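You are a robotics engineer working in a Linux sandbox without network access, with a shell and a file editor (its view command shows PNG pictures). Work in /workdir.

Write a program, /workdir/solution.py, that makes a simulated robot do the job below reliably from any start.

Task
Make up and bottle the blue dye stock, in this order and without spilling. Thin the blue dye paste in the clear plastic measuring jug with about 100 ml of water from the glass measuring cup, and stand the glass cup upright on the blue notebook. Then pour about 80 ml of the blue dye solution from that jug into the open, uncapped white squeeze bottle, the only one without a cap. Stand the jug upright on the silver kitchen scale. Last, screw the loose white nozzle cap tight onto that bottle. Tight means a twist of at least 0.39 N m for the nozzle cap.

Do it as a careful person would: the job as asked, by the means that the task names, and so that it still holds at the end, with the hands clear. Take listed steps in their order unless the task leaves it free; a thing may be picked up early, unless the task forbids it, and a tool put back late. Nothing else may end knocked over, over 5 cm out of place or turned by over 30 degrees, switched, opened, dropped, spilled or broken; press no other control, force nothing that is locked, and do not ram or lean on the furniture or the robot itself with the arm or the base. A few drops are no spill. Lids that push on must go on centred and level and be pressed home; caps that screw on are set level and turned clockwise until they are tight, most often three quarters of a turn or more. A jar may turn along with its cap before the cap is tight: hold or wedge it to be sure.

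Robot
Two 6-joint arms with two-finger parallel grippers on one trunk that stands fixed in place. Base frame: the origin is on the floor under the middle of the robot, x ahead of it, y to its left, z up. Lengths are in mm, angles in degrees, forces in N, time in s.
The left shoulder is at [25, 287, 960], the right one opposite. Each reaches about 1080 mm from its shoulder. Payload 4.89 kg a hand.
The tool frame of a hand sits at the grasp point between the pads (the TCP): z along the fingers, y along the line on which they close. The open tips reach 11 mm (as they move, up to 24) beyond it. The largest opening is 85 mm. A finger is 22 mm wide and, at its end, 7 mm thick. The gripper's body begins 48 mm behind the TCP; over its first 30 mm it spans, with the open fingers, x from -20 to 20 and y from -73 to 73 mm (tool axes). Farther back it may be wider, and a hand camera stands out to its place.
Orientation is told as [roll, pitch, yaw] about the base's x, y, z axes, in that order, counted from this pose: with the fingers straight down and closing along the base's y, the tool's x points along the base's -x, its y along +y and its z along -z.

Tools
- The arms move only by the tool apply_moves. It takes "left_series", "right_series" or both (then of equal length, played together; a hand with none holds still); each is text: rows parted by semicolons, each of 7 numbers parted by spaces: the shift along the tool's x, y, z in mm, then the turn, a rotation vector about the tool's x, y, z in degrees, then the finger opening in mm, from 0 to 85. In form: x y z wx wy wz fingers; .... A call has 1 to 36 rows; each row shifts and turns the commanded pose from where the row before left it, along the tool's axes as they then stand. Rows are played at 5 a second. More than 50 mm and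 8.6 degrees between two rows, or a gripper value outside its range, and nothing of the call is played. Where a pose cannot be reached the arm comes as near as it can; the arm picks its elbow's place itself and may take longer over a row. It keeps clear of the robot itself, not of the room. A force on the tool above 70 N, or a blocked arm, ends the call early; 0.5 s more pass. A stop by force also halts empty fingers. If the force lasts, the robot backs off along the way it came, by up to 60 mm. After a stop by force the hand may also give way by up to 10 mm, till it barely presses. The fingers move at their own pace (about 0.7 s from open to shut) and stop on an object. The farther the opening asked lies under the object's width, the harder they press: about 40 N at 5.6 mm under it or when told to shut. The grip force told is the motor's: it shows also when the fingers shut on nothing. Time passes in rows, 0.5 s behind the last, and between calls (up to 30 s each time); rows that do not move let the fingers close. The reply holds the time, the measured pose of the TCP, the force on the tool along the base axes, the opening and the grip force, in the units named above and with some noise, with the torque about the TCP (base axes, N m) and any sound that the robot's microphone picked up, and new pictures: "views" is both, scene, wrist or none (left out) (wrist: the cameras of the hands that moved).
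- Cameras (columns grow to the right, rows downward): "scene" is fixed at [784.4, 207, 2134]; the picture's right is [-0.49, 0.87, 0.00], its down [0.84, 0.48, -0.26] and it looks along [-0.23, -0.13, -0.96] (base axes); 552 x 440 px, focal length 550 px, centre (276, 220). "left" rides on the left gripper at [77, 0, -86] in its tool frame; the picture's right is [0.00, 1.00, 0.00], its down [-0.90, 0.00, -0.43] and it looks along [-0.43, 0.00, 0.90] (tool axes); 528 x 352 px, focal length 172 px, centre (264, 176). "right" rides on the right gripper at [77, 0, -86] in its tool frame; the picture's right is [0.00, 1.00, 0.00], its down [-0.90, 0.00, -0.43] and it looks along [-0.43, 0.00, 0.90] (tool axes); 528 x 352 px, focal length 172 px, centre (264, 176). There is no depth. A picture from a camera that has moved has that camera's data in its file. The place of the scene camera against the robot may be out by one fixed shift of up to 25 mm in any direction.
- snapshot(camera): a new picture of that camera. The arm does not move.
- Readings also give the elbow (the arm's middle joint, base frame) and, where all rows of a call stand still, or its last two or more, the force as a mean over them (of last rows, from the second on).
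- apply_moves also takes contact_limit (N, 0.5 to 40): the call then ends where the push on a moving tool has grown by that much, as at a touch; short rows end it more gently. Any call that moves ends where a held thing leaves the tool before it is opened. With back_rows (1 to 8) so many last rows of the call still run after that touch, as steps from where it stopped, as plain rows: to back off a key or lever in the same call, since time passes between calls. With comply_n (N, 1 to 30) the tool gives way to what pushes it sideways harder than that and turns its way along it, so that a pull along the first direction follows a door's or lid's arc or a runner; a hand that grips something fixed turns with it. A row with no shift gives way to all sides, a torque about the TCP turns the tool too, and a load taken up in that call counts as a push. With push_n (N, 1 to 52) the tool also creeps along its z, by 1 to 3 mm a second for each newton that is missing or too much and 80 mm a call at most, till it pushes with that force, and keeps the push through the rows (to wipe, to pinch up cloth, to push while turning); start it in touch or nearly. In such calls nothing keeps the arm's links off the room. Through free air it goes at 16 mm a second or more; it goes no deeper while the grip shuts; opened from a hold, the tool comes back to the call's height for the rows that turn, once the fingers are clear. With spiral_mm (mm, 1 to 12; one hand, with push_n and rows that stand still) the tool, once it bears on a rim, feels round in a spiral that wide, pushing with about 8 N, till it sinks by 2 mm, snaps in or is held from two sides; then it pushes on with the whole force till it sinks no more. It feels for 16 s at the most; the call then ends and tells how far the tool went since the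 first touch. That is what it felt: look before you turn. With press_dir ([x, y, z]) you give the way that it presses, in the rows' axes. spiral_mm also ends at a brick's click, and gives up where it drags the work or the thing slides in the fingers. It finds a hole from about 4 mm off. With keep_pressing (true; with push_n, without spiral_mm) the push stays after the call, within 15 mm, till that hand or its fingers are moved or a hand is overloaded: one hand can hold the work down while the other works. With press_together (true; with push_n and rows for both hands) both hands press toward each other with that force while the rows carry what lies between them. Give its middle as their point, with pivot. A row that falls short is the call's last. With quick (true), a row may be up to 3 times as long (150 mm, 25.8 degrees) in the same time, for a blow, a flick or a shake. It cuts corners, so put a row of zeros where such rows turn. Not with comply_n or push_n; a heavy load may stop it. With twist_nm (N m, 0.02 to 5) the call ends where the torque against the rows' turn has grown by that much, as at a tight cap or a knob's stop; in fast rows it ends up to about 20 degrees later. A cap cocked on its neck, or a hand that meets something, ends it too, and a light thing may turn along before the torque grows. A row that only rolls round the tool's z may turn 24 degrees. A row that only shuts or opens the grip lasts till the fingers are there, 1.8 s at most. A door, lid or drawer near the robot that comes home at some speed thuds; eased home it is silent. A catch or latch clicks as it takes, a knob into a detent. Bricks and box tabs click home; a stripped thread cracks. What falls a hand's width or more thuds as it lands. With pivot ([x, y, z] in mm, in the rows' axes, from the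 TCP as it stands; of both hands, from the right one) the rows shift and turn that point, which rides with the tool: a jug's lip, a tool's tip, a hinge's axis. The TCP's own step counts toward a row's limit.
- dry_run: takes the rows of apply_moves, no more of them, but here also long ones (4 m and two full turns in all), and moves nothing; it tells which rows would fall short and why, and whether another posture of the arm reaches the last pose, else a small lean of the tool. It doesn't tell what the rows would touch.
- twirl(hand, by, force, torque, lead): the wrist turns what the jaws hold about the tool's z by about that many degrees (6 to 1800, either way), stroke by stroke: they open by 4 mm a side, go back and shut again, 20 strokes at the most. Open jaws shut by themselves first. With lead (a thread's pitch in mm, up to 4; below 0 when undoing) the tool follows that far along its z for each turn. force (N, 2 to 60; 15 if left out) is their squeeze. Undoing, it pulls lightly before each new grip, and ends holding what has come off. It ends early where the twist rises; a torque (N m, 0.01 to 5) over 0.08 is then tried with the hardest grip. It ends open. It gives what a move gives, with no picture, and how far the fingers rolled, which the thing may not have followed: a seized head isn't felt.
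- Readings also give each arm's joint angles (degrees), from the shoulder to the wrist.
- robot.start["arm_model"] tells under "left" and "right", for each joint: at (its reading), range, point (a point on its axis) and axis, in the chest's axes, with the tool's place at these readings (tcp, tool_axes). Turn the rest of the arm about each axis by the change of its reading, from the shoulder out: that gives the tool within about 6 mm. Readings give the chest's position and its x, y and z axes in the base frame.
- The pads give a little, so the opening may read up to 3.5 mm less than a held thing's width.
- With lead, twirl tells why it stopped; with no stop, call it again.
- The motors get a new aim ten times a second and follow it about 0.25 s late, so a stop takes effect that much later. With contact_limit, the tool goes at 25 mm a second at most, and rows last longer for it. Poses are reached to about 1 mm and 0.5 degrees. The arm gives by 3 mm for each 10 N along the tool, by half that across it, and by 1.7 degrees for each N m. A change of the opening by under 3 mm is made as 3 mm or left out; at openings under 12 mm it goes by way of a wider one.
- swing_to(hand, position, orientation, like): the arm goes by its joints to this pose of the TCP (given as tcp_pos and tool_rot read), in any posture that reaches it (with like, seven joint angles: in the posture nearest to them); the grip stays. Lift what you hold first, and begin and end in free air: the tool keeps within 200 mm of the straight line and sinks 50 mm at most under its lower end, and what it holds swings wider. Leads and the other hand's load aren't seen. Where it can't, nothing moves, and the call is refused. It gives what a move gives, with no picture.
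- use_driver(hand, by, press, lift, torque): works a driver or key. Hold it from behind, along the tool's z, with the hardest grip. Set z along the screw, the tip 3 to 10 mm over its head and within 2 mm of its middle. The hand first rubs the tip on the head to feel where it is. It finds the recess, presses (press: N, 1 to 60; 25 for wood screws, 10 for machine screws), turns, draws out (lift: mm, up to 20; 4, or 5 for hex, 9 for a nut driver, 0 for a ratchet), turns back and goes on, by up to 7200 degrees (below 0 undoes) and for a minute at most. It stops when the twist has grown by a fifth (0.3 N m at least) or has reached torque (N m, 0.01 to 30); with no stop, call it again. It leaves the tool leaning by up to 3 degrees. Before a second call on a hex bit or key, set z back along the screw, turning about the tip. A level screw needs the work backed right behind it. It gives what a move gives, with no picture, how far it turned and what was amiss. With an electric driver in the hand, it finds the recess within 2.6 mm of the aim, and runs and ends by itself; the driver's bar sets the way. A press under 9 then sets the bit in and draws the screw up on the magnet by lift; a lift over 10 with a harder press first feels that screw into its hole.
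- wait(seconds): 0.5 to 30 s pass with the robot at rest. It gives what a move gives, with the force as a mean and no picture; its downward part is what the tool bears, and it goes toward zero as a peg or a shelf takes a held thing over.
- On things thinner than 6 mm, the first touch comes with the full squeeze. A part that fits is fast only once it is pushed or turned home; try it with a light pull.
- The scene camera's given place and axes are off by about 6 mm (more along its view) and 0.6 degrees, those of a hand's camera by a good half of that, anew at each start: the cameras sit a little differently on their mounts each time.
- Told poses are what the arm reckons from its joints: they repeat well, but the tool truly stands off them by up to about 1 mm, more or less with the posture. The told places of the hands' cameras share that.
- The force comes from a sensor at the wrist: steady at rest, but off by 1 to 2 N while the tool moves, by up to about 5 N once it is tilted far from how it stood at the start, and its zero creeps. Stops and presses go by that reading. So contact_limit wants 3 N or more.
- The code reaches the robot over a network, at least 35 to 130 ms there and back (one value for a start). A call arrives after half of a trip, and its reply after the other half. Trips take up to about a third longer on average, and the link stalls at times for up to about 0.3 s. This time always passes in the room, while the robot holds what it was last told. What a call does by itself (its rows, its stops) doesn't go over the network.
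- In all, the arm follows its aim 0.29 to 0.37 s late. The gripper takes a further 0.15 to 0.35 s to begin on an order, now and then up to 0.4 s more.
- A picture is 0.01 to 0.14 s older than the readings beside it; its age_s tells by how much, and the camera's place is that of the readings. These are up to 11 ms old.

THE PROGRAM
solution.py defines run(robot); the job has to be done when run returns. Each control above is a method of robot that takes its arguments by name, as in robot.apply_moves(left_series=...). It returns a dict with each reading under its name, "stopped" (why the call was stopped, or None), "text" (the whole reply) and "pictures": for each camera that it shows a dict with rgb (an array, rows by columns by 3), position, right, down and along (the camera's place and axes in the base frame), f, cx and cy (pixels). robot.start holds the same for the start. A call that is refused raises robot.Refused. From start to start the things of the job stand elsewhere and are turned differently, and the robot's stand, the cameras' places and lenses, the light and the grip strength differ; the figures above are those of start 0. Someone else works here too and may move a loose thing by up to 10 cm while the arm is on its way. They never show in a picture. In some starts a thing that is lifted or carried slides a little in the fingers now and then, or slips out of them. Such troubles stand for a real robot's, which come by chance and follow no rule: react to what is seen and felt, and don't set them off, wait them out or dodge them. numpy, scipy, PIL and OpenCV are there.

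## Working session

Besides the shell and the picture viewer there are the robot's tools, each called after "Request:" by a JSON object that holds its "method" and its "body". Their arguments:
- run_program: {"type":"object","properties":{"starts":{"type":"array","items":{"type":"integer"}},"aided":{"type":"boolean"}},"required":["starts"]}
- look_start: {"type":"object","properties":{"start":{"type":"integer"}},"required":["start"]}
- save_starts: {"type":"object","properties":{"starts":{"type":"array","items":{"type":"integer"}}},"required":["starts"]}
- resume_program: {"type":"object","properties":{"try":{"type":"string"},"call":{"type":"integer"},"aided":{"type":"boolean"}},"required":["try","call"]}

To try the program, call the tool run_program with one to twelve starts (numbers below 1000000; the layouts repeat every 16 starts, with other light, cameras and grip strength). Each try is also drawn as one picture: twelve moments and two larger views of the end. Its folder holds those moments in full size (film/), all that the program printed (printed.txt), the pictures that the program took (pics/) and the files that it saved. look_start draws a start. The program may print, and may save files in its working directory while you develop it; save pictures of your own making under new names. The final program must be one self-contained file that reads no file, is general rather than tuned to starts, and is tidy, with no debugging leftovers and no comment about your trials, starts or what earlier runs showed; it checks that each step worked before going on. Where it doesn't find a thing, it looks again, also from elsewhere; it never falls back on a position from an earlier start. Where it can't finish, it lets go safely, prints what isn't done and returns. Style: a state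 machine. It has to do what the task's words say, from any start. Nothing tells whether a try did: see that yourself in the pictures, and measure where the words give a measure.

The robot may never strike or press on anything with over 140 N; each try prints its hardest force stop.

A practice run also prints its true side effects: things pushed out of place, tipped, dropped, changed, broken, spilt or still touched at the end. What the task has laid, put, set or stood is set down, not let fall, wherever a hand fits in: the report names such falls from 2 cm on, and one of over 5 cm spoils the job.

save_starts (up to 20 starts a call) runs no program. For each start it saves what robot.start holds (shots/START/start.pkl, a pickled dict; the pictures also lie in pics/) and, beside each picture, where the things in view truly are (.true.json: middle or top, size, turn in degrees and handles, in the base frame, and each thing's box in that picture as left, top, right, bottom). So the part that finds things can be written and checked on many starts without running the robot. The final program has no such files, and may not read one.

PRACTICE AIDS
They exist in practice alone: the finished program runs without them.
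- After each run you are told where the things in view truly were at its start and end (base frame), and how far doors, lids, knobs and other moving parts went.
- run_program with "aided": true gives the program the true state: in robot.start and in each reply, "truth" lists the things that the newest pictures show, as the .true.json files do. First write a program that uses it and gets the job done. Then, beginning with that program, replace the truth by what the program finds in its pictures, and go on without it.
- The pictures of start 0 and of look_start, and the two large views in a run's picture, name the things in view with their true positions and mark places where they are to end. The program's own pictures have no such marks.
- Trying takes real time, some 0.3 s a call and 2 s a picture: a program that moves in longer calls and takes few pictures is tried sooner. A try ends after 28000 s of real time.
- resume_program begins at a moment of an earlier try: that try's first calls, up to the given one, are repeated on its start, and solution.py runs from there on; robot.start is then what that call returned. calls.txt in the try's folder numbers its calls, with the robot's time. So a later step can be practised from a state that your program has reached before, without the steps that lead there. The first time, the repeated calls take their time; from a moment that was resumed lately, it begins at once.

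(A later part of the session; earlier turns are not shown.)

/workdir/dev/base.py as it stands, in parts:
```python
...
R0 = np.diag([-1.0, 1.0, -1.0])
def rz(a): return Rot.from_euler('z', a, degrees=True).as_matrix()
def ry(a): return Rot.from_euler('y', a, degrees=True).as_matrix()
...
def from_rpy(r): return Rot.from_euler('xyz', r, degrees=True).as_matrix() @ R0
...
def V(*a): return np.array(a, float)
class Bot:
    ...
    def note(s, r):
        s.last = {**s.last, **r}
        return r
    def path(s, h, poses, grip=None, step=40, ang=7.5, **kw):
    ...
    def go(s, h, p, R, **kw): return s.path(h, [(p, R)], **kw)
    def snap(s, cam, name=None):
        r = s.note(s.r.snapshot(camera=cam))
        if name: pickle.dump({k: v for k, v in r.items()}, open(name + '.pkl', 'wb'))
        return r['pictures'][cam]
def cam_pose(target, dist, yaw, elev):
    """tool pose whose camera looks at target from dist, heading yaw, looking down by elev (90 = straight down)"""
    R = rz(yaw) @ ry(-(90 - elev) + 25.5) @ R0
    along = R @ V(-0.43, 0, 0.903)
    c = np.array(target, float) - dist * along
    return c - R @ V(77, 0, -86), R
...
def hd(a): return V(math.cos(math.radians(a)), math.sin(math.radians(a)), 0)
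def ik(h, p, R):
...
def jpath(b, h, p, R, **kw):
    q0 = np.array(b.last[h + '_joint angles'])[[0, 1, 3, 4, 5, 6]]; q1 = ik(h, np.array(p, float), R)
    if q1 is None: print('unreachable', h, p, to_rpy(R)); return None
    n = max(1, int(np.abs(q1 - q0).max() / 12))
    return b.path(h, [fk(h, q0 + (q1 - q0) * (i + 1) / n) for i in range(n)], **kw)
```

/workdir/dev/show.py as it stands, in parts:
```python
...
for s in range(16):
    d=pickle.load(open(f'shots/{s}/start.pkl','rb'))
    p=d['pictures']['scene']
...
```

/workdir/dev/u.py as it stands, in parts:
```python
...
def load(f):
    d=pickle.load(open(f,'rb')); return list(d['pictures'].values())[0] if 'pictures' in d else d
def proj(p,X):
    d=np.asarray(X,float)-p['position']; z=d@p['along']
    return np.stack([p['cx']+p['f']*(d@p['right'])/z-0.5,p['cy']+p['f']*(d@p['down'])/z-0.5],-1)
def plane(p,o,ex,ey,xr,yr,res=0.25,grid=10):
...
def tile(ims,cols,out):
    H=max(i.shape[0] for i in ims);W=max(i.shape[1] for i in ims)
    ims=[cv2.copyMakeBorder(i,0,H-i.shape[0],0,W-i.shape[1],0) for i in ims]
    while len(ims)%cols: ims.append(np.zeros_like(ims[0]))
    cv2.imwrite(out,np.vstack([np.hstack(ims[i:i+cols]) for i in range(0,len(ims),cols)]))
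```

Request:
{"method": "run_program", "body": {"starts": [0,1,2], "aided": true}}

```text
start 0: the program ran to its end; ended at 241 s after 112 calls; force stops 0; side effects: none; picture: runs/003_start0/film.png
truly, at the start (base frame, mm): glass measuring cup middle [675.0, 285.0, 943.0], turned -177.0 degrees; plastic measuring jug middle [565.0, -61.0, 956.0], turned -149.0 degrees; notebook middle [606.0, 467.0, 906.0], turned 51.0 degrees; squeeze bottle middle [718.0, 93.0, 981.0], turned -86.0 degrees; kitchen scale pan top [648.0, -360.0, 918.0], turned -90.0 degrees
truly, at the end (base frame, mm): glass measuring cup middle [675.0, 285.0, 943.0], turned -177.0 degrees; plastic measuring jug middle [565.0, -61.0, 956.0], turned -149.0 degrees; notebook middle [606.0, 467.0, 906.0], turned 51.0 degrees; squeeze bottle middle [718.0, 93.0, 981.0], turned -86.0 degrees; kitchen scale pan top [648.0, -360.0, 918.0], turned -90.0 degrees; kitchen scale tare button middle [544.0, -415.0, 919.0], slid to -0.0 (shut 0.0, open 2.0); blue-handled spoon middle [562.0, 155.0, 906.0], turned 73.0 degrees; kitchen scale middle [630.0, -360.0, 909.0], turned -90.0 degrees
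truly, parts that move: eighth-teaspoon measure turns from -70 (shut) to 70 (open) degrees: -0 at the start, -0 to -0 on the way, -0 at the end; near side box flap turns from -178 (shut) to 20 (open) degrees: 0 at the start, 0 to 0 on the way, 0 at the end; spoon ring turns from -40 (shut) to 40 (open) degrees: -0 at the start, -0 to -0 on the way, -0 at the end; upper box flap turns from -30 (shut) to 168 (open) degrees: 0 at the start, 0 to 0 on the way, 0 at the end; kitchen scale tare button slides from 0 (shut) to 2 (open) mm: -0 at the start, -0 to -0 on the way, -0 at the end; dial turns from 0 (shut) to 355 (open) degrees: 0 at the start, 0 to 0 on the way, 0 at the end; kettle switch turns from 0 (shut) to 14 (open) degrees: 0 at the start, 0 to 0 on the way, 0 at the end
short right 3.5 clock: 94.4
left_tcp_pos: [399.6, 299.7, 1249.0]
left_tool_rot: [-0.2, -0.4, 0.2]
left_wrist_force: [0.0, -0.2, 0.0]
left_wrist_torque: [0.04, -0.04, 0.0]
left_grip_width: 85.2
left_finger_force: 0.0
left_joint angles: [-2.5, -18.9, 0.0, 89.8, 71.2, 89.8, -2.3]
left_elbow: [-77.0, 406.9, 1362.2]
rig
F 107.1 [-0.01, -0.34, -0.01] [0.27, -0.08, 0.62]
F 109.7 [0.0, -0.26, 0.01] [0.31, -0.07, 0.63]
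F 112.3 [0.0, -0.23, 0.04] [0.28, -0.06, 0.6]
F 114.8 [-0.01, -0.25, -0.03] [0.26, -0.06, 0.62]
F 117.4 [-0.03, -0.21, 0.0] [0.24, -0.08, 0.62]
F 120.0 [-0.03, -0.2, -0.01] [0.28, -0.1, 0.65]
F 122.5 [-0.05, -0.21, -0.04] [0.23, -0.07, 0.65]
F 125.1 [-0.04, -0.23, -0.04] [0.24, -0.08, 0.65]
F 127.6 [-0.06, -0.25, -0.04] [0.24, -0.08, 0.63]
F 130.2 [-0.12, -0.25, -0.06] [0.25, -0.09, 0.63]
F 132.8 [-0.1, -0.26, -0.06] [0.23, -0.09, 0.62]
F 135.3 [-0.12, -0.25, -0.08] [0.23, -0.12, 0.61]
F 137.9 [-0.1, -0.23, -0.06] [0.24, -0.11, 0.61]
F 140.4 [-0.07, -0.26, -0.09] [0.21, -0.13, 0.61]
F 143.0 [-0.04, -0.3, -0.12] [0.24, -0.12, 0.59]
F 145.6 [-0.05, -0.3, -0.11] [0.23, -0.11, 0.59]
F 148.1 [-0.05, -0.26, -0.1] [0.27, -0.12, 0.6]
F 150.7 [-0.07, -0.3, -0.11] [0.25, -0.12, 0.61]
F 153.2 [-0.1, -0.34, -0.05] [0.24, -0.13, 0.61]
F 155.8 [-0.05, -0.32, -0.06] [0.26, -0.13, 0.61]
F 164.4 [-0.02, -0.35, -0.06] [0.24, -0.13, 0.61]
F 172.9 [-0.03, -0.42, -0.01] [0.26, -0.12, 0.58]
F 181.5 [-0.05, -0.44, 0.03] [0.22, -0.08, 0.56]
F 190.1 [-0.08, -0.46, 0.04] [0.25, -0.05, 0.55]
F 198.6 [-0.05, -0.41, 0.07] [0.25, -0.04, 0.57]
F 207.2 [-0.07, -0.38, 0.11] [0.27, -0.04, 0.58]
F 215.7 [-0.11, -0.3, 0.07] [0.25, -0.02, 0.55]
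F 224.3 [-0.16, -0.23, 0.1] [0.23, -0.05, 0.53]
F 232.9 [-0.2, -0.23, 0.0] [0.19, -0.06, 0.55]
F 241.4 [-0.2, -0.28, -0.08] [0.16, -0.04, 0.54]

start 1: the program ran to its end; ended at 241 s after 112 calls; force stops 0; side effects: none; picture: runs/003_start1/film.png
truly, at the start (base frame, mm): glass measuring cup middle [695.0, 223.0, 943.0], turned 52.0 degrees; plastic measuring jug middle [565.0, -111.0, 956.0], turned -149.0 degrees; notebook middle [624.0, 473.0, 906.0], turned 87.0 degrees; squeeze bottle middle [707.0, 78.0, 981.0], turned -23.0 degrees; kitchen scale pan top [648.0, -410.0, 918.0], turned -90.0 degrees; blue-handled spoon middle [562.0, 105.0, 906.0], turned 73.0 degrees
truly, at the end (base frame, mm): glass measuring cup middle [695.0, 223.0, 943.0], turned 52.0 degrees; plastic measuring jug middle [565.0, -111.0, 956.0], turned -149.0 degrees; notebook middle [624.0, 473.0, 906.0], turned 87.0 degrees; squeeze bottle middle [707.0, 78.0, 981.0], turned -23.0 degrees; kitchen scale pan top [648.0, -410.0, 918.0], turned -90.0 degrees; kitchen scale tare button middle [544.0, -465.0, 919.0], slid to -0.0 (shut 0.0, open 2.0); kitchen scale middle [630.0, -410.0, 909.0], turned -90.0 degrees; blue-handled spoon middle [562.0, 105.0, 906.0], turned 73.0 degrees
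truly, parts that move: eighth-teaspoon measure turns from -70 (shut) to 70 (open) degrees: -0 at the start, -0 to -0 on the way, -0 at the end; near side box flap turns from -178 (shut) to 20 (open) degrees: 0 at the start, 0 to 0 on the way, 0 at the end; spoon ring turns from -40 (shut) to 40 (open) degrees: -0 at the start, -0 to -0 on the way, -0 at the end; upper box flap turns from -30 (shut) to 168 (open) degrees: 0 at the start, 0 to 0 on the way, 0 at the end; kitchen scale tare button slides from 0 (shut) to 2 (open) mm: -0 at the start, -0 to -0 on the way, -0 at the end; dial turns from 0 (shut) to 355 (open) degrees: 0 at the start, 0 to 0 on the way, 0 at the end; kettle switch turns from 0 (shut) to 14 (open) degrees: 0 at the start, 0 to 0 on the way, 0 at the end
short right 3.2 clock: 104.0
left_tcp_pos: [399.8, 299.5, 1249.4]
left_tool_rot: [0.0, -0.1, -0.2]
left_wrist_force: [-0.8, -0.1, -0.2]
left_wrist_torque: [0.0, -0.11, -0.01]
left_grip_width: 84.9
left_finger_force: 0.0
left_joint angles: [-2.4, -18.7, 0.0, 89.6, 71.0, 89.9, -2.6]
left_elbow: [-76.2, 407.0, 1362.0]
F 106.6 [-0.84, 0.02, -0.15] [0.39, -0.7, -0.19]
F 109.2 [-0.85, 0.06, -0.11] [0.38, -0.7, -0.2]
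F 111.7 [-0.8, 0.06, -0.11] [0.4, -0.72, -0.23]
F 114.3 [-0.85, 0.08, -0.1] [0.39, -0.72, -0.24]
F 116.8 [-0.83, 0.03, -0.09] [0.37, -0.7, -0.21]
F 119.6 [-0.81, 0.04, -0.06] [0.36, -0.69, -0.25]
F 122.1 [-0.83, 0.03, -0.1] [0.35, -0.71, -0.23]
F 124.7 [-0.83, 0.04, -0.09] [0.4, -0.66, -0.22]
F 127.3 [-0.84, 0.05, -0.07] [0.42, -0.65, -0.22]
F 129.8 [-0.84, 0.06, -0.06] [0.4, -0.64, -0.23]
F 132.4 [-0.82, 0.04, -0.09] [0.39, -0.62, -0.19]
F 134.9 [-0.85, 0.03, -0.08] [0.39, -0.64, -0.21]
F 137.5 [-0.84, 0.05, -0.13] [0.38, -0.62, -0.23]
F 140.2 [-0.85, 0.0, -0.11] [0.38, -0.66, -0.21]
F 142.8 [-0.87, 0.07, -0.1] [0.32, -0.6, -0.19]
F 145.3 [-0.85, 0.07, -0.09] [0.28, -0.61, -0.17]
F 147.9 [-0.84, 0.15, -0.12] [0.3, -0.64, -0.14]
F 150.4 [-0.81, 0.19, -0.18] [0.31, -0.61, -0.14]
F 153.0 [-0.79, 0.19, -0.18] [0.35, -0.6, -0.15]
F 155.6 [-0.81, 0.21, -0.2] [0.38, -0.58, -0.13]
F 164.1 [-0.84, 0.23, -0.21] [0.34, -0.64, -0.14]
F 172.7 [-0.82, 0.35, -0.22] [0.37, -0.65, -0.18]
F 181.2 [-0.79, 0.35, -0.21] [0.41, -0.65, -0.26]
F 189.8 [-0.77, 0.32, -0.16] [0.38, -0.65, -0.33]
F 198.4 [-0.83, 0.39, -0.14] [0.32, -0.6, -0.33]
F 207.0 [-0.78, 0.36, -0.16] [0.35, -0.57, -0.33]
F 215.6 [-0.78, 0.34, -0.17] [0.33, -0.6, -0.29]
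F 224.2 [-0.78, 0.34, -0.18] [0.36, -0.56, -0.26]
F 232.7 [-0.78, 0.36, -0.16] [0.33, -0.6, -0.29]
F 241.3 [-0.77, 0.25, -0.15] [0.39, -0.67, -0.29]

start 2: the program ran to its end; ended at 247 s after 112 calls; force stops 0; side effects: none; picture: runs/003_start2/film.png
truly, at the start (base frame, mm): glass measuring cup middle [661.0, 261.0, 943.0], turned 89.0 degrees; plastic measuring jug middle [565.0, -111.0, 956.0], turned -149.0 degrees; notebook middle [630.0, 430.0, 906.0], turned -90.0 degrees; squeeze bottle middle [740.0, 165.0, 981.0], turned -88.0 degrees; kitchen scale pan top [648.0, -410.0, 918.0], turned -90.0 degrees; ringed tablespoon measure middle [598.0, -56.0, 905.0], turned 166.0 degrees
truly, at the end (base frame, mm): glass measuring cup middle [661.0, 261.0, 943.0], turned 89.0 degrees; plastic measuring jug middle [565.0, -111.0, 956.0], turned -149.0 degrees; notebook middle [630.0, 430.0, 906.0], turned -90.0 degrees; squeeze bottle middle [740.0, 165.0, 981.0], turned -88.0 degrees; kitchen scale pan top [648.0, -410.0, 918.0], turned -90.0 degrees; kitchen scale tare button middle [544.0, -465.0, 919.0], slid to -0.0 (shut 0.0, open 2.0); kitchen scale middle [630.0, -410.0, 909.0], turned -90.0 degrees; blue-handled spoon middle [562.0, 105.0, 906.0], turned 73.0 degrees
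truly, parts that move: eighth-teaspoon measure turns from -70 (shut) to 70 (open) degrees: -0 at the start, -0 to -0 on the way, -0 at the end; near side box flap turns from -178 (shut) to 20 (open) degrees: 0 at the start, 0 to 0 on the way, 0 at the end; spoon ring turns from -40 (shut) to 40 (open) degrees: -0 at the start, -0 to -0 on the way, -0 at the end; upper box flap turns from -30 (shut) to 168 (open) degrees: 0 at the start, 0 to 0 on the way, 0 at the end; kitchen scale tare button slides from 0 (shut) to 2 (open) mm: -0 at the start, -0 to -0 on the way, -0 at the end; dial turns from 0 (shut) to 355 (open) degrees: 0 at the start, 0 to 0 on the way, 0 at the end; kettle switch turns from 0 (shut) to 14 (open) degrees: 0 at the start, 0 to 0 on the way, 0 at the end
F 111.2 [0.45, -0.43, 0.03] [0.41, -0.1, -0.56]
F 113.9 [0.43, -0.46, 0.03] [0.43, -0.06, -0.56]
F 116.5 [0.43, -0.43, 0.03] [0.39, -0.04, -0.53]
F 119.1 [0.46, -0.44, 0.01] [0.4, -0.05, -0.54]
F 121.7 [0.41, -0.51, 0.03] [0.4, -0.06, -0.57]
F 124.4 [0.37, -0.55, 0.02] [0.4, -0.08, -0.6]
F 127.0 [0.32, -0.56, 0.0] [0.42, -0.07, -0.58]
F 129.6 [0.33, -0.56, 0.02] [0.42, -0.08, -0.58]
F 132.2 [0.32, -0.56, -0.01] [0.41, -0.08, -0.57]
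F 134.8 [0.33, -0.53, -0.1] [0.41, -0.05, -0.54]
F 137.5 [0.3, -0.5, -0.13] [0.39, -0.06, -0.54]
F 140.1 [0.31, -0.5, -0.08] [0.4, -0.06, -0.56]
F 142.7 [0.31, -0.54, -0.12] [0.38, -0.07, -0.57]
F 145.4 [0.31, -0.55, -0.14] [0.37, -0.08, -0.57]
F 148.0 [0.28, -0.54, -0.14] [0.34, -0.11, -0.58]
F 150.6 [0.26, -0.56, -0.14] [0.35, -0.09, -0.61]
F 153.2 [0.27, -0.54, -0.17] [0.34, -0.08, -0.62]
F 155.8 [0.33, -0.53, -0.18] [0.32, -0.1, -0.63]
F 158.4 [0.3, -0.56, -0.2] [0.32, -0.06, -0.64]
F 161.1 [0.29, -0.56, -0.19] [0.33, -0.01, -0.66]
F 169.7 [0.31, -0.55, -0.18] [0.33, -0.01, -0.66]
F 178.3 [0.29, -0.54, -0.18] [0.29, -0.03, -0.68]
F 186.9 [0.3, -0.56, -0.2] [0.25, -0.07, -0.68]
F 195.6 [0.36, -0.71, -0.19] [0.26, -0.1, -0.67]
F 204.2 [0.34, -0.83, -0.24] [0.25, -0.19, -0.66]
F 212.8 [0.27, -0.8, -0.32] [0.26, -0.18, -0.69]
F 221.4 [0.26, -0.77, -0.39] [0.28, -0.18, -0.71]
F 230.1 [0.17, -0.72, -0.4] [0.28, -0.16, -0.73]
F 238.7 [0.18, -0.7, -0.34] [0.28, -0.15, -0.72]
F 247.3 [0.22, -0.69, -0.31] [0.27, -0.18, -0.73]
```

```bash
cd /workdir; cat > dev/ba.py <<'E'
import sys; sys.path.insert(0,'dev')
from u import *
from scipy.spatial.transform import Rotation as Rot
from scipy.optimize import least_squares
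def camR(p): 
    R=np.column_stack([p['right'],p['down'],p['along']]); U,_,Vt=np.linalg.svd(R); return U@Vt
def corrected(p,x):
    R=camR(p); R2=R@Rot.from_rotvec(np.radians(x[3:6])).as_matrix()
    q=dict(p); q.update(position=p['position']+R@x[:3],right=R2[:,0],down=R2[:,1],along=R2[:,2])
    if len(x)>6: q['f']=p['f']*(1+x[6]/100)
    return q
def rays(p,uv):
    d=((uv[:,0:1]+0.5-p['cx'])/p['f'])*p['right']+((uv[:,1:2]+0.5-p['cy'])/p['f'])*p['down']+p['along']
    return d/np.linalg.norm(d,axis=1)[:,None]
def calib(files,verbose=True,usef=False):
    P=[load(f) for f in files]
    sift=cv2.SIFT_create(contrastThreshold=0.015,enable_precise_upscale=True); F=[]
    res=1.2; xs=np.arange(400,1100,res); ys=np.arange(-650,700,res)
    X=np.stack(np.broadcast_arrays(xs[:,None],ys[None,:],904.),-1)
    mask0=np.full((352,528),255,np.uint8); cv2.fillPoly(mask0,[np.array([[0,250],[110,232],[180,188],[212,188],[212,280],[316,280],[316,188],[350,188],[420,232],[528,250],[528,352],[0,352]])],0)
    for p in P:
        uv=proj(p,X).astype(np.float32); z=(X-p['position'])@p['along']
        g=cv2.remap(cv2.cvtColor(p['rgb'],cv2.COLOR_RGB2GRAY),uv[...,0],uv[...,1],cv2.INTER_CUBIC)
        m=cv2.remap(mask0,uv[...,0],uv[...,1],cv2.INTER_NEAREST)*(z>50)*(np.linalg.norm(X-p['position'],axis=2)<620)
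        m=cv2.erode(m.astype(np.uint8),np.ones((15,15)))
        k,d=sift.detectAndCompute(g,m); k=np.array([a.pt for a in k])
        W=np.column_stack([xs[0]+k[:,1]*res,ys[0]+k[:,0]*res,np.full(len(k),904.)])
        F.append((W,proj(p,W),d))
    M=[]
    for i in range(len(P)):
        for j in range(i):
            ms=cv2.BFMatcher().knnMatch(F[i][2],F[j][2],k=2)
            ms=[(a.queryIdx,a.trainIdx) for a,b in ms if a.distance<0.75*b.distance and np.linalg.norm(F[i][0][a.queryIdx]-F[j][0][a.trainIdx])<35]
            if len(ms)>4: ms=np.array(ms); M.append((i,j,F[i][1][ms[:,0]],F[j][1][ms[:,1]]))
    def resid(x,zs=False):
        Q=[corrected(p,x) for p in P]; out=[];Z=[]
        for i,j,a,b in M:
            da,db=rays(Q[i],a),rays(Q[j],b); n=np.cross(da,db); nn=np.linalg.norm(n,axis=1); bl=Q[j]['position']-Q[i]['position']
            out.append((n@bl)/nn)
            t=(np.cross(bl,db)*n).sum(1)/nn**2; Z.append(Q[i]['position']+da*t[:,None])
        return np.vstack(Z) if zs else np.concatenate(out)
    x=np.zeros(7 if usef else 6)
    for fs in (3,1,0.5): r=least_squares(resid,x,loss='cauchy',f_scale=fs); x=r.x
    e=resid(x); Z=resid(x,True); ok=np.abs(e)<1
    C=np.linalg.inv(r.jac.T@r.jac)*0.5**2
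    if verbose: print(len(e),'med',np.median(np.abs(e)).round(2),'x',x,'sd',np.sqrt(np.diag(C)),'z pct',np.percentile(Z[ok,2],[10,25,50]))
    return x
if __name__=='__main__':
    out={}
    for s in (0,1,2):
        for h in ('left','right'):
            fs=sorted(glob.glob(f'runs/003_start{s}/{h}_*.pkl'))
            print(s,h,end=' '); out[s,h]=calib(fs); print('       ',end=''); calib(fs,usef=True)
    pickle.dump(out,open('dev/cal.pkl','wb'))
E
python3 dev/ba.py
```

```text
0 left 1170 med 0.68 x [-0.33  2.34  2.99  0.05  0.26  0.07] sd [0.09 0.21 0.8  0.03 0.01 0.05] z pct [898.95 906.37 914.03]
       1170 med 0.69 x [-0.32  2.44  3.47  0.07  0.26  0.07 -0.19] sd [0.09 0.26 1.08 0.04 0.01 0.05 0.29] z pct [898.91 906.33 914.08]
0 right 2228 med 0.57 x [-0.57 -0.04  4.67 -0.29  0.42  0.34] sd [0.09 0.23 0.72 0.04 0.01 0.07] z pct [898.26 900.34 902.21]
       2228 med 0.56 x [-0.57 -0.02  4.7  -0.29  0.42  0.34 -0.04] sd [0.09 0.27 0.74 0.05 0.01 0.07 0.28] z pct [898.25 900.33 902.2 ]
1 left 1469 med 0.41 x [-3.98 -0.64  5.21 -0.25  0.04 -0.13] sd [0.08 0.16 0.59 0.02 0.01 0.04] z pct [900.71 901.75 905.79]
       1469 med 0.42 x [-3.99 -0.8   4.5  -0.28  0.05 -0.13  0.28] sd [0.08 0.22 0.86 0.03 0.01 0.04 0.25] z pct [900.76 901.78 905.79]
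1 right 2211 med 0.58 x [ 0.42  0.9   2.68 -0.31  0.21  0.06] sd [0.08 0.18 0.81 0.03 0.01 0.07] z pct [897.64 899.64 901.41]
       2211 med 0.58 x [ 0.42  1.02  3.08 -0.29  0.21  0.07 -0.27] sd [0.08 0.22 0.88 0.04 0.01 0.07 0.28] z pct [897.62 899.65 901.43]
2 left 1007 med 0.72 x [ 3.52 -0.41 -5.77 -0.05 -0.24 -0.08] sd [0.1  0.27 0.92 0.03 0.01 0.05] z pct [901.34 905.42 912.49]
       1007 med 0.7 x [ 3.5  -0.63 -6.53 -0.09 -0.24 -0.12  0.38] sd [0.1  0.31 1.1  0.04 0.01 0.06 0.29] z pct [901.38 905.36 912.3 ]
2 right 2090 med 0.53 x [-2.18 -0.96  1.19  0.04 -0.02  0.24] sd [0.14 0.24 0.77 0.04 0.02 0.07] z pct [897.1  898.57 899.9 ]
       2090 med 0.53 x [-2.21 -1.11  0.78  0.01 -0.01  0.24  0.29] sd [0.14 0.29 0.88 0.05 0.02 0.07 0.3 ] z pct [897.18 898.63 899.95]
```

```bash
cd /workdir; python3 - <<'E'
import sys; sys.path.insert(0,'dev')
from ba import *
from base import from_rpy
cal=pickle.load(open('dev/cal.pkl','rb'))
ims=[]
for s,h,g in [(1,'left',85),(1,'left',0),(2,'right',85),(2,'right',40)]:
    p=load(f'runs/003_start{s}/g{h}_{g}.pkl')
    im=(255*(p['rgb'][170:352,134:394,::-1]/255.)**0.6).astype(np.uint8)
    ims.append(cv2.resize(im,None,fx=3,fy=3,interpolation=cv2.INTER_CUBIC))
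tile(ims,2,'dev/a.png')
E
```

```text
(no output)
```

View /workdir/dev/a.png

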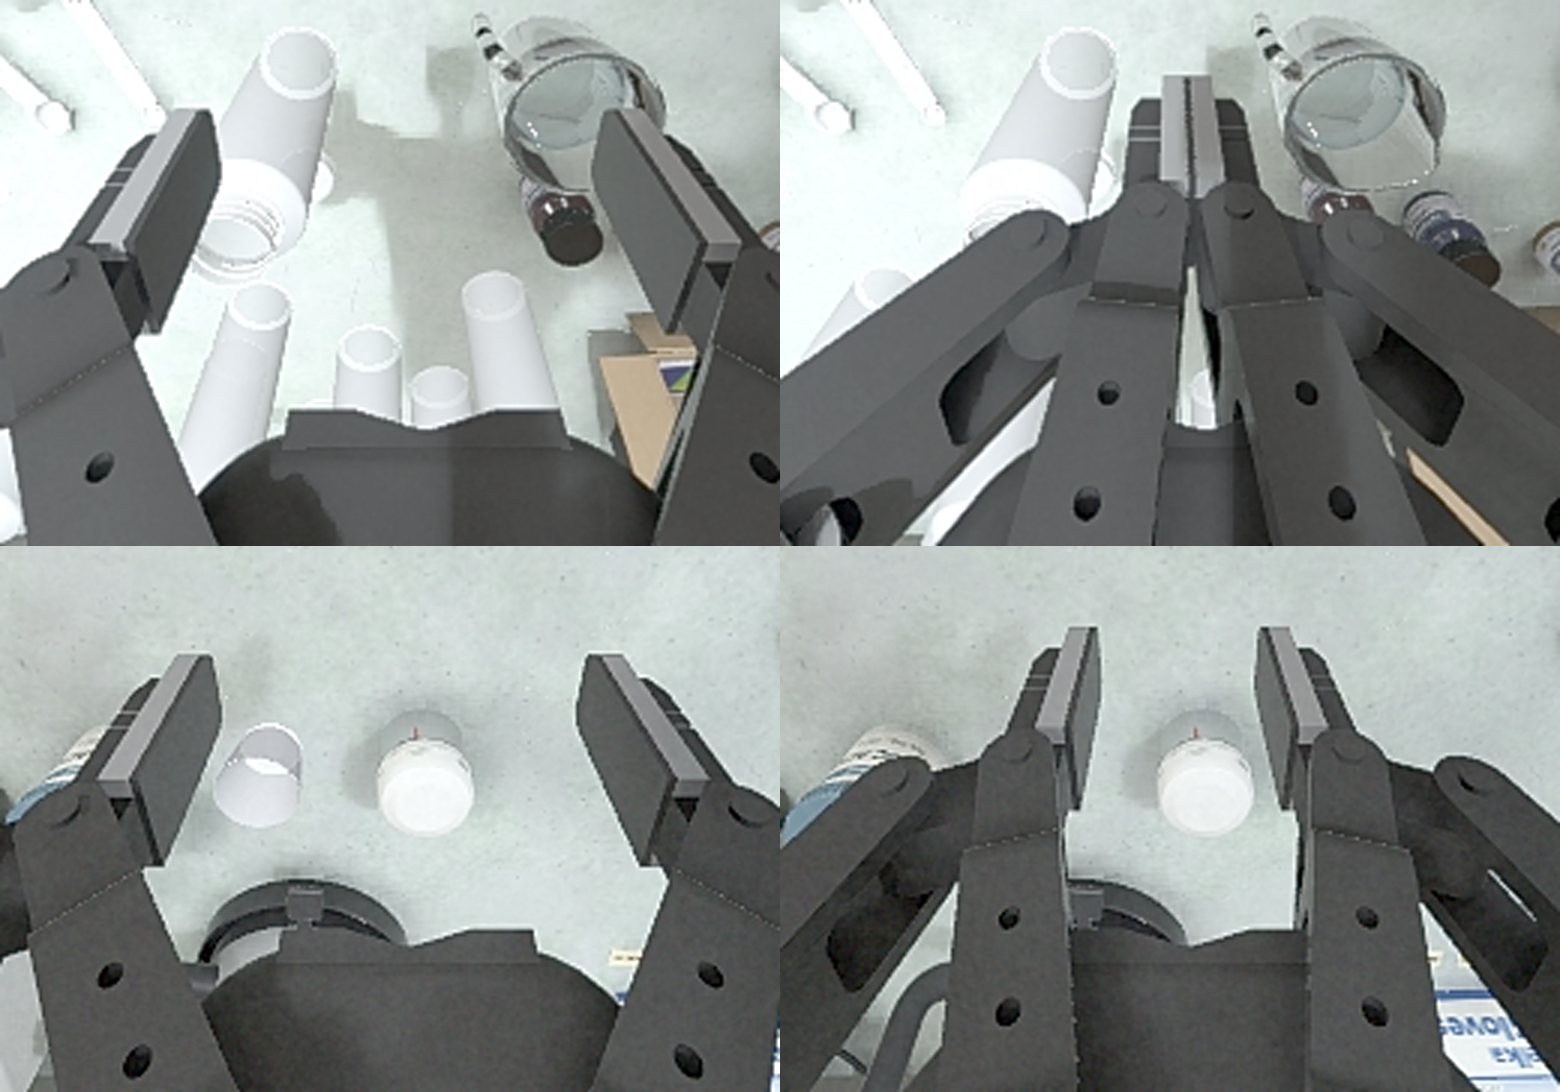

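```bash
cd /workdir; cat > dev/fing.py <<'E'
import sys; sys.path.insert(0,'dev')
from ba import *
from base import from_rpy
from scipy.ndimage import map_coordinates, gaussian_filter
def edges(m):
    # segments (a, b, point on the dark side) in the tool frame, open fingers
    xn,xf,yi,yo,zt,zb,px,pz,py0,py1,vz=m
    S=[]
    for s in (1,-1):
        S+=[((xn,s*(yi+1),zt),(xn,s*(yo-1),zt),(0,0,-1)),
            ((xn-3,s*yi,zt),(xf+3,s*yi,zt),(0,s,0)),
            ((xf,s*yi,zt-3),(xf,s*yi,zb+3),(0,s,0)),
            ((px,s*(py0+1),pz),(px,s*(py1-1),pz),(0,0,-1)),
            ((px,s*1.5,pz-vz*(1-1.5/py0)),(px,s*(py0-1),pz-vz/py0),(0,0,-1))]
    X=[];T=[];D=[];I=[]
    for i,(a,b,d) in enumerate(S):
        n=[6,8,16,8,6][i%5]
        for t in np.linspace(0,1,n): X.append(V(*a)*(1-t)+V(*b)*t);T.append(V(*b)-V(*a));D.append(d);I.append(i)
    return np.array(X),np.array(T),np.array(D,float),np.array(I)
def toolcam(p,tcp,R):
    q=dict(p); q.update(position=R.T@(p['position']-tcp),right=R.T@p['right'],down=R.T@p['down'],along=R.T@p['along']); return q
def normals(c,X,T,D):
    uv=proj(c,X); t=proj(c,X+T*0.01)-uv; t/=np.linalg.norm(t,axis=1)[:,None]; n=np.column_stack([t[:,1],-t[:,0]])
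    n*=-np.sign(((proj(c,X+D)-uv)*n).sum(1))[:,None]; return uv,n
def find(g,uv,n,r):
    s=np.arange(-r,r+.01,0.25); Q=uv[:,None]+n[:,None]*s[None,:,None]
    f=lambda o: map_coordinates(g,[(Q+n[:,None]*o)[...,1],(Q+n[:,None]*o)[...,0]],order=3,prefilter=False)
    d=f(.5)-f(-.5); k=d.argmax(1).clip(1,len(s)-2); i=np.arange(len(k)); a,b,c=d[i,k-1],d[i,k],d[i,k+1]
    return uv+n*(s[k]+0.25*np.clip(0.5*(a-c)/(a-2*b+c-1e-9),-1,1))[:,None],b
if __name__=='__main__':
    cal=pickle.load(open('dev/cal.pkl','rb')); ims=[]
    m=V(11,-11,42.6,49.5,11,-26,14,-48,8,18,2)
    C=[]
    for (s,h),x in cal.items():
        for f in sorted(glob.glob(f'runs/003_start{s}/{h}_*.pkl'))[:6]:
            p=load(f); d=pickle.load(open(f'shots/{s}/start.pkl','rb'))
            c=toolcam(d['pictures'][h],V(*d[h+'_tcp_pos']),from_rpy(d[h+'_tool_rot'])); c['rgb']=p['rgb']
            C.append(((s,h),corrected(c,x),c))
    for k,c,c0 in C[::6]:
        im=cv2.resize(c['rgb'][185:330,160:370,::-1],None,fx=3.5,fy=3.5,interpolation=cv2.INTER_CUBIC)
        for u in proj(c,edges(m)[0]): cv2.circle(im,tuple(((u+.5-(160,185))*3.5).astype(int)),1,(0,0,255),-1)
        ims.append(im)
    tile(ims[:4],2,'dev/a.png')
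E
python3 dev/fing.py
```

```text
(no output)
```

View /workdir/dev/a.png

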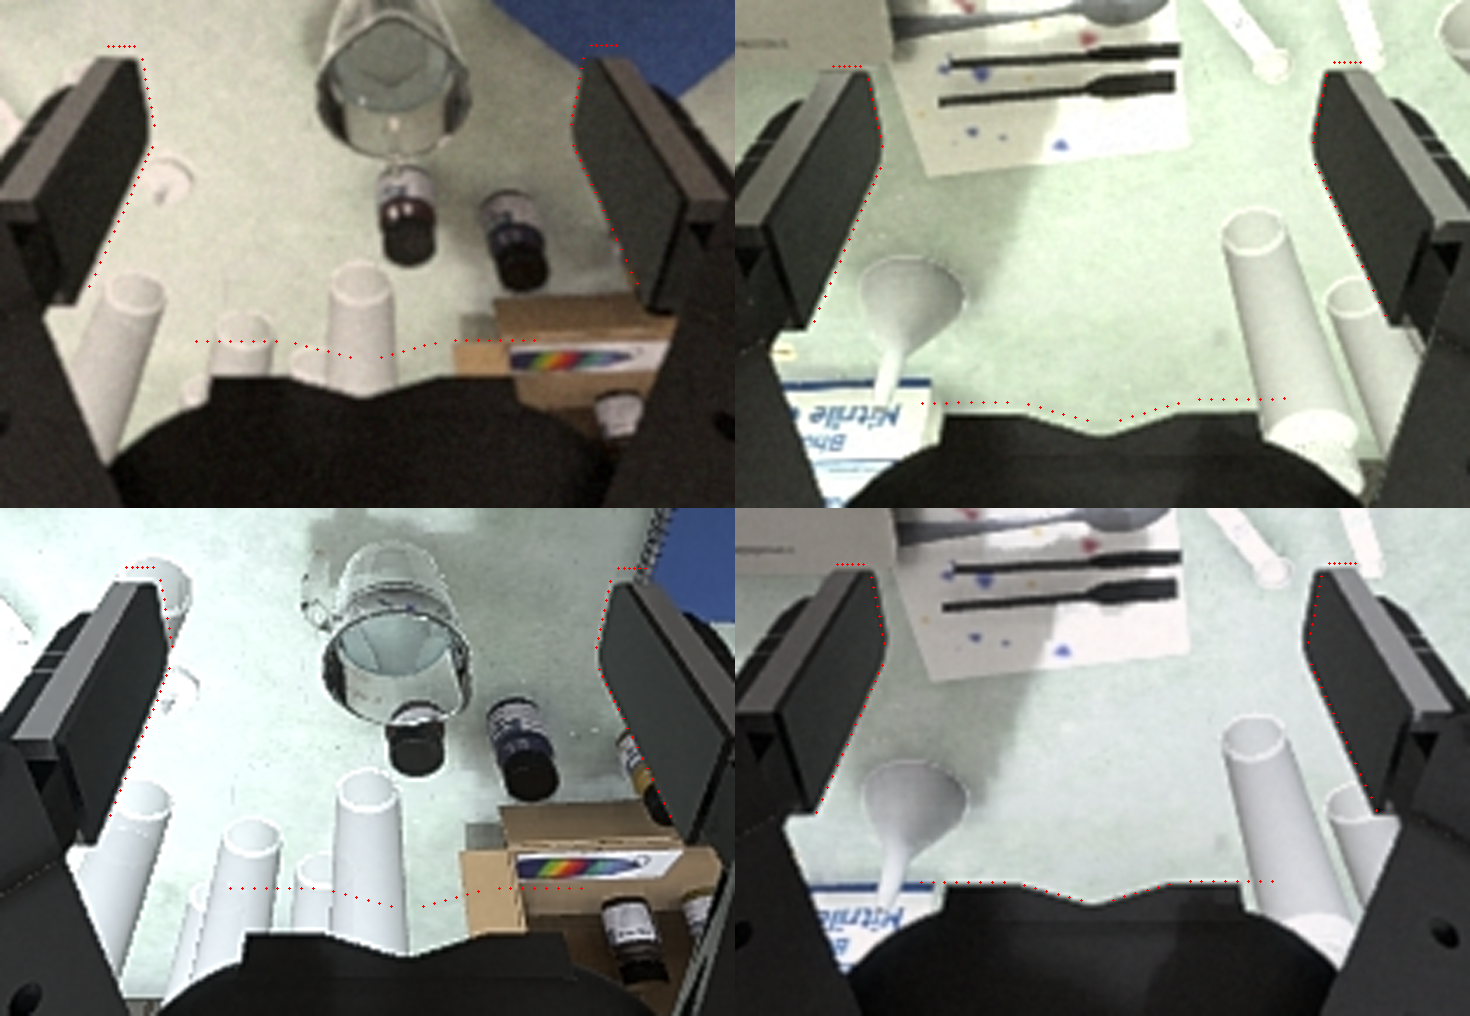

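```bash
cd /workdir; cat > dev/fing2.py <<'E'
import sys; sys.path.insert(0,'dev')
from fing import *
a=np.radians(25.47)
NOM=dict(position=V(77,0,-86),right=V(0,1,0),down=V(-np.cos(a),0,-np.sin(a)),along=V(-np.sin(a),0,np.cos(a)),f=172.2,cx=264.,cy=176.)
def gray(rgb): return gaussian_filter(np.sqrt(rgb.astype(float).mean(2)),0.5)
def fit(rgbs,m,x0=None,ret=False):
    X,T,D,I=edges(m); G=[gray(r) for r in rgbs]; g=np.mean(G,0)
    if x0 is None:
        best=-1e9
        for dx in np.arange(-10,10.1,1.):
          for dy in np.arange(-10,10.1,1.):
            for dz in np.arange(-10,10.1,2.):
                c=dict(NOM); c['position']=NOM['position']+dx*NOM['right']+dy*NOM['down']+dz*NOM['along']
                if best==-1e9: _,n=normals(NOM,X,T,D)
                uv=proj(c,X); A=(uv+1.5*n).round().astype(int);B=(uv-1.5*n).round().astype(int)
                sc=np.clip(g[A[:,1].clip(0,351),A[:,0]]-g[B[:,1].clip(0,351),B[:,0]],-1,4).sum()
                if sc>best: best=sc;x=V(dx,dy,dz,0,0,0)
    else: x=x0
    for r in (3,2,1.5):
        uv,n=normals(corrected(NOM,x),X,T,D); e,w=find(g,uv,n,r); w=np.clip(w/np.median(w),0,1)
        f=lambda x: np.r_[((proj(corrected(NOM,x),X)-e)*n).sum(1)*w/0.4,x[:3]/4,x[3:]/0.25]
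        x=least_squares(f,x,loss='soft_l1').x
    return (x,e,n,w,f(x)[:-6]*.4) if ret else x
if __name__=='__main__':
    cal=pickle.load(open('dev/cal.pkl','rb'))
    m=V(11,-11,42.6,49.5,11,-26,14,-48,8,15.5,2)
    R={k:[load(f)['rgb'] for f in sorted(glob.glob(f'runs/003_start{k[0]}/{k[1]}_*.pkl'))] for k in cal}
    xs={k:fit(R[k],m) for k in cal}
    for it in range(3):
        O={k:fit(R[k],m,xs[k],True) for k in cal}; K=list(cal)
        free=[0,1,2,4,6,7,8,10]
        def mm(v): q=m.copy(); q[free]=v[:len(free)]; return q
        def F(v):
            X=edges(mm(v))[0]; out=[(v[:3]-(11,-11,42.6))/0.3]
            for i,k in enumerate(K):
                x=v[len(free)+6*i:][:6]; _,e,n,w,_=O[k]
                out+=[((proj(corrected(NOM,x),X)-e)*n).sum(1)*w/0.4,(x-cal[k])/V(.2,.4,1.0,.06,.04,.1)]
            return np.concatenate(out)
        v=least_squares(F,np.r_[m[free],np.concatenate([xs[k] for k in K])],loss='soft_l1').x; m=mm(v)
        xs={k:v[len(free)+6*i:][:6] for i,k in enumerate(K)}
    print(m)
    for k in cal:
        x,e,n,w,res=fit(R[k],m,None,True); print(k,'BA',cal[k],'sil',x,'rms',res.std().round(2))
        for P in (V(0,0,0),V(0,0,100),V(0,0,250)):
            print('    err at',P[2],(proj(corrected(NOM,x),P)-proj(corrected(NOM,cal[k]),P))*np.linalg.norm(P-NOM['position'])/172,end='')
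        print()
    np.save('dev/fm.npy',m)
E
python3 dev/fing2.py
```

```text
[  8.64 -10.54  42.63  49.5   11.67 -26.    11.05 -47.88   7.77  15.5    2.09]
(0, 'left') BA [-0.33  2.34  2.99  0.05  0.26  0.07] sil [-0.06  3.06  3.03  0.24  0.2  -0.1 ] rms 0.1
    err at 0.0 [-0.25 -0.35]    err at 100.0 [-0.01 -0.06]    err at 250.0 [0.34 0.45]
(0, 'right') BA [-0.57 -0.04  4.67 -0.29  0.42  0.34] sil [-0.41  0.19  4.9  -0.13  0.37  0.16] rms 0.1
    err at 0.0 [-0.19  0.18]    err at 100.0 [0.03 0.32]    err at 250.0 [0.35 0.73]
(1, 'left') BA [-3.98 -0.64  5.21 -0.25  0.04 -0.13] sil [-3.96 -0.7   5.4  -0.23  0.04 -0.06] rms 0.1
    err at 0.0 [0.05 0.18]    err at 100.0 [-0.01  0.13]    err at 250.0 [-0.09  0.16]
(1, 'right') BA [ 0.42  0.9   2.68 -0.31  0.21  0.06] sil [ 0.57  0.99  1.08 -0.25  0.14  0.07] rms 0.07
    err at 0.0 [-0.02 -0.46]    err at 100.0 [0.08 0.22]    err at 250.0 [0.23 0.67]
(2, 'left') BA [ 3.52 -0.41 -5.77 -0.05 -0.24 -0.08] sil [ 3.17 -0.39 -3.85 -0.01 -0.08 -0.09] rms 0.08
    err at 0.0 [-0.05  0.62]    err at 100.0 [-0.27  0.04]    err at 250.0 [-0.65 -0.17]
(2, 'right') BA [-2.18 -0.96  1.19  0.04 -0.02  0.24] sil [-2.01 -1.84  0.04 -0.39 -0.04  0.08] rms 0.1
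    err at 0.0 [-0.25 -0.39]    err at 100.0 [-0.07 -0.57]    err at 250.0 [ 0.17 -1.54]
```

```bash
cd /workdir; python3 - <<'E'
import sys; sys.path.insert(0,'dev')
from ba import *
cal=pickle.load(open('dev/cal.pkl','rb'))
r='runs/002_start0/'
L=lambda n: corrected(load(r+n+'.pkl'),cal[0,'left']); R=lambda n: corrected(load(r+n+'.pkl'),cal[0,'right'])
ims=[plane(L('cup_top'),(675,285,986),hd(-177),hd(-87),(-70,70),(-55,55),0.27),
plane(L('cup_side'),(675,285,900),hd(-177),(0,0,1),(-70,70),(-10,100),0.27),
plane(L('cup_45b'),(675,285,900),hd(-177),(0,0,1),(-70,70),(-10,100),0.27),
plane(R('jug_top'),(565,-61,1012),hd(-149),hd(-59),(-80,90),(-70,70),0.33),
plane(R('jug_side'),(565,-61,900),hd(-149),(0,0,1),(-80,90),(-15,125),0.33),
plane(L('bot_45'),(718,93,900),hd(90),(0,0,1),(-40,40),(95,185),0.21),]
tile(ims,3,'dev/a.png')
E
```

```text
(no output)
```

View /workdir/dev/a.png

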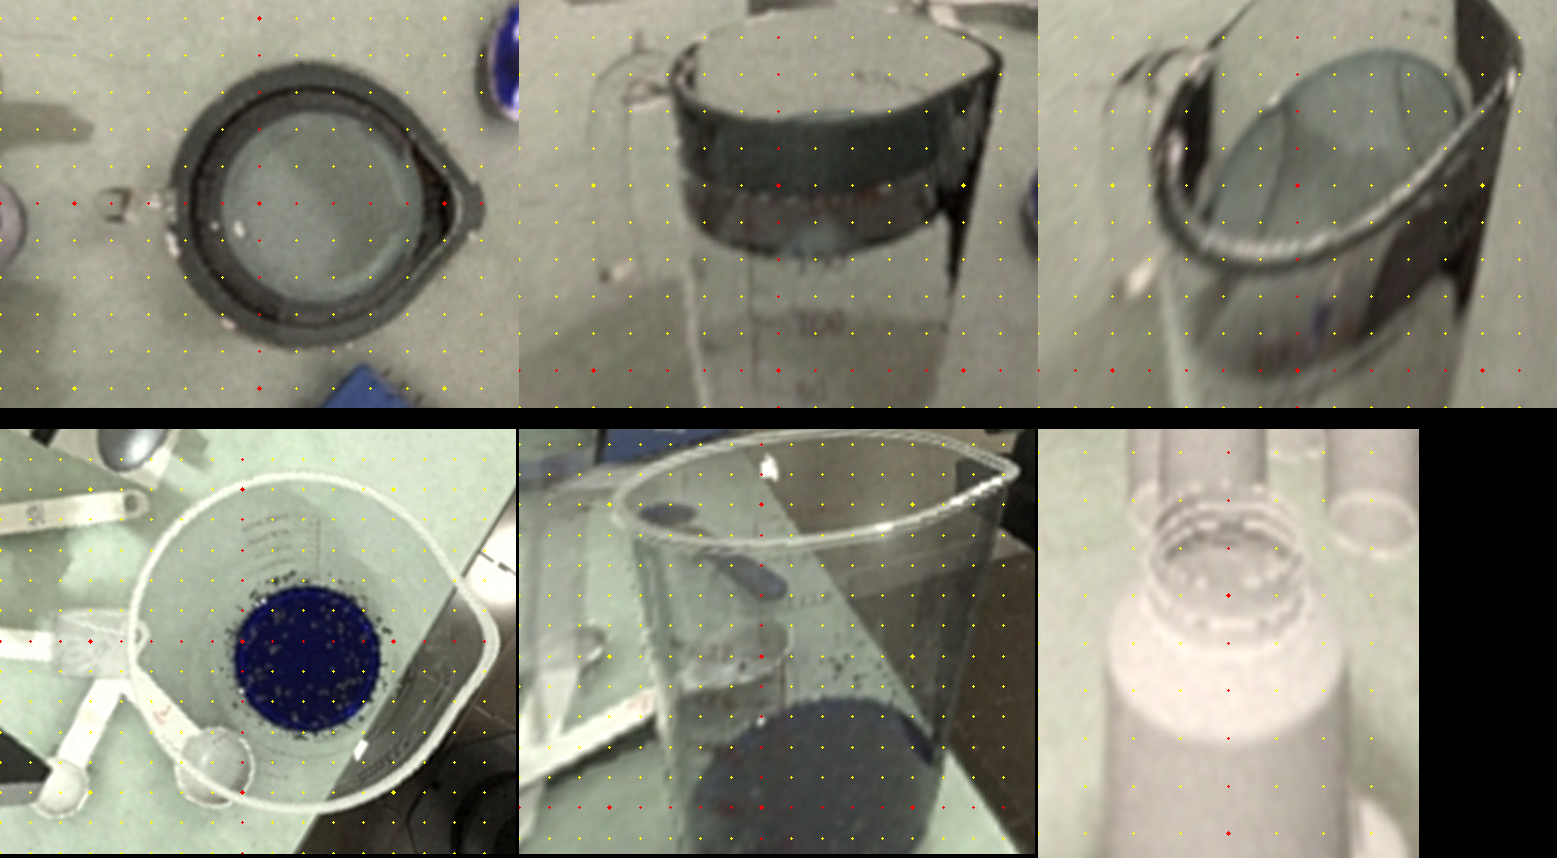

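```bash
cd /workdir; cat >> dev/base.py <<'E'
LOG = open('log.txt', 'w') if __name__ != 'base' else None
def log(*a):
    print(*[np.round(x, 2) if isinstance(x, (np.ndarray, float)) else x for x in a], file=LOG, flush=True)
def truth(r):
    T = {}
    for t in r['truth']: T.setdefault(t['name'], t)
    return T
def weigh(b, h, s=1.5):
    b.note(b.r.wait(seconds=0.5)); r = b.note(b.r.wait(seconds=s)); return np.array(r[h + '_mean force'])
def grip(b, h, g, n=3):
    b.grip[h] = g
    return b.note(b.r.apply_moves(**{h + '_series': ';'.join([f'0 0 0 0 0 0 {g}'] * n)}))
def tool_of(o, G): return o[0] + o[1] @ G[0], o[1] @ G[1]
def pour_pose(L, lip, psi, th):
    R = rz(psi) @ ry(th); return L - R @ lip, R
E
cat > dev/p3.py <<'E'
def run(robot):
    b = Bot(robot); T = truth(robot.start)
    c = T['glass measuring cup']; cy = c['yaw']; cup = V(*c['centre'][:2], 900) + 13.5 * hd(cy)
    j = T['plastic measuring jug']; jy = j['yaw']; jug = V(*j['centre'][:2], 900) + 17.5 * hd(jy)
    for h, p in (('left', jug + V(60, 370, 50)), ('right', jug + V(30, -130, 50))):
        jpath(b, h, p + V(0, 0, 200), R0, grip=0); b.go(h, p - V(0, 0, 15), R0)
        f0 = weigh(b, h)
        r = b.go(h, p - V(0, 0, 35), R0, step=1, contact_limit=5); log(h, 'touch', r[h + '_tcp_pos'], weigh(b, h) - f0, r['stopped'], b.last[h + '_tcp_pos'])
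        b.go(h, p + V(0, 0, 200), R0); grip(b, h, 85)
    k = 0
    for yaw, elev, tg in ((120, 15, 40), (100, 30, 40), (80, 55, 40), (120, 60, 60)):
        p, R = cam_pose(jug + V(0, 0, 60) - tg * hd(jy), 210, yaw, elev); jpath(b, 'right', p, R); b.snap('right', f'jug{k}'); k += 1
    p, R = cam_pose(jug + V(0, 0, 40), 260, 70, 25); jpath(b, 'right', p, R); b.snap('right', 'pour_a')
    h = 'left'
    G = (V(0, 0, 68), R0)
    o = (cup, rz(cy))
    if ik(h, *tool_of(o, G)) is None or abs(ik(h, *tool_of(o, G))[5]) > 170: log('q6'); G = (G[0], rz(180) @ R0)
    p, R = tool_of(o, G); jpath(b, h, p + V(0, 0, 120), R); b.snap(h, 'pre')
    b.go(h, p + V(0, 0, 35), R); f0 = weigh(b, h)
    r = b.go(h, p, R, contact_limit=6); log('down', r['stopped'], r[h + '_tcp_pos'], p)
    r = grip(b, h, 60); log('grip', r[h + '_grip_width'], r[h + '_finger_force'], r[h + '_wrist_force'])
    b.go(h, p + V(0, 0, 35), R, step=10); log('weight', weigh(b, h) - f0); b.snap(h, 'held'); log(truth(b.last)['glass measuring cup'])
    b.go(h, p + V(0, 0, 190), R, step=15)
    lip = V(47, 0, 86); psi = 150
    L = jug + V(0, 0, 112 + 100) - 25 * hd(psi)
    b.go(h, *tool_of(pour_pose(L, lip, psi, 10), G), step=15, ang=4); f1 = weigh(b, h); log('w', f1)
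    L2 = L - V(0, 0, 60)
    b.go(h, *tool_of(pour_pose(L2, lip, psi, 28), G), step=10, ang=3)
    th0 = 28
    for th in (32, 36, 40, 44, 48, 52, 56, 60, 64):
        L2 = jug + V(0, 0, 112 + 10 + 25 / math.tan(math.radians(th + 8))) - 25 * hd(psi)
        b.go(h, *tool_of(pour_pose(L2, lip, psi, th), G), step=4, ang=1)
        b.snap('right', f'pour_{th}'); t = truth(b.last).get('glass measuring cup')
        f = [np.array(b.note(robot.wait(seconds=1))[h + '_mean force'])[2] for i in range(4)]
        log(th, b.last['clock'], np.array(f), t and (t['tilt'], t['centre']), [l for l in b.last['text'].split('\n') if 'sound' in l])
        if th in (48, 56): b.snap('left', f'own_{th}')
    b.snap('right', 'pour_z')
    b.go(h, *tool_of(pour_pose(L - V(0, 0, 60), lip, psi, 28), G), step=10, ang=4)
    b.go(h, *tool_of(pour_pose(L, lip, psi, 10), G), step=15, ang=4); log('w', weigh(b, h) - f1)
    b.go(h, p + V(0, 0, 190), R, step=15, ang=4); b.go(h, p + V(0, 0, 35), R, step=15); log('weight', weigh(b, h) - f0)
    r = b.go(h, p - V(0, 0, 5), R, step=3, contact_limit=5); log('set', r['stopped'], r[h + '_tcp_pos'])
    grip(b, h, 85); b.go(h, p + V(0, 0, 150), R); b.snap('right', 'after')
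    p, R = cam_pose(jug + V(0, 0, 100), 180, 0, 80); jpath(b, 'right', p, R); b.snap('right', 'after_top')
E
cat dev/base.py dev/p3.py > solution.py
```

```text
(no output)
```

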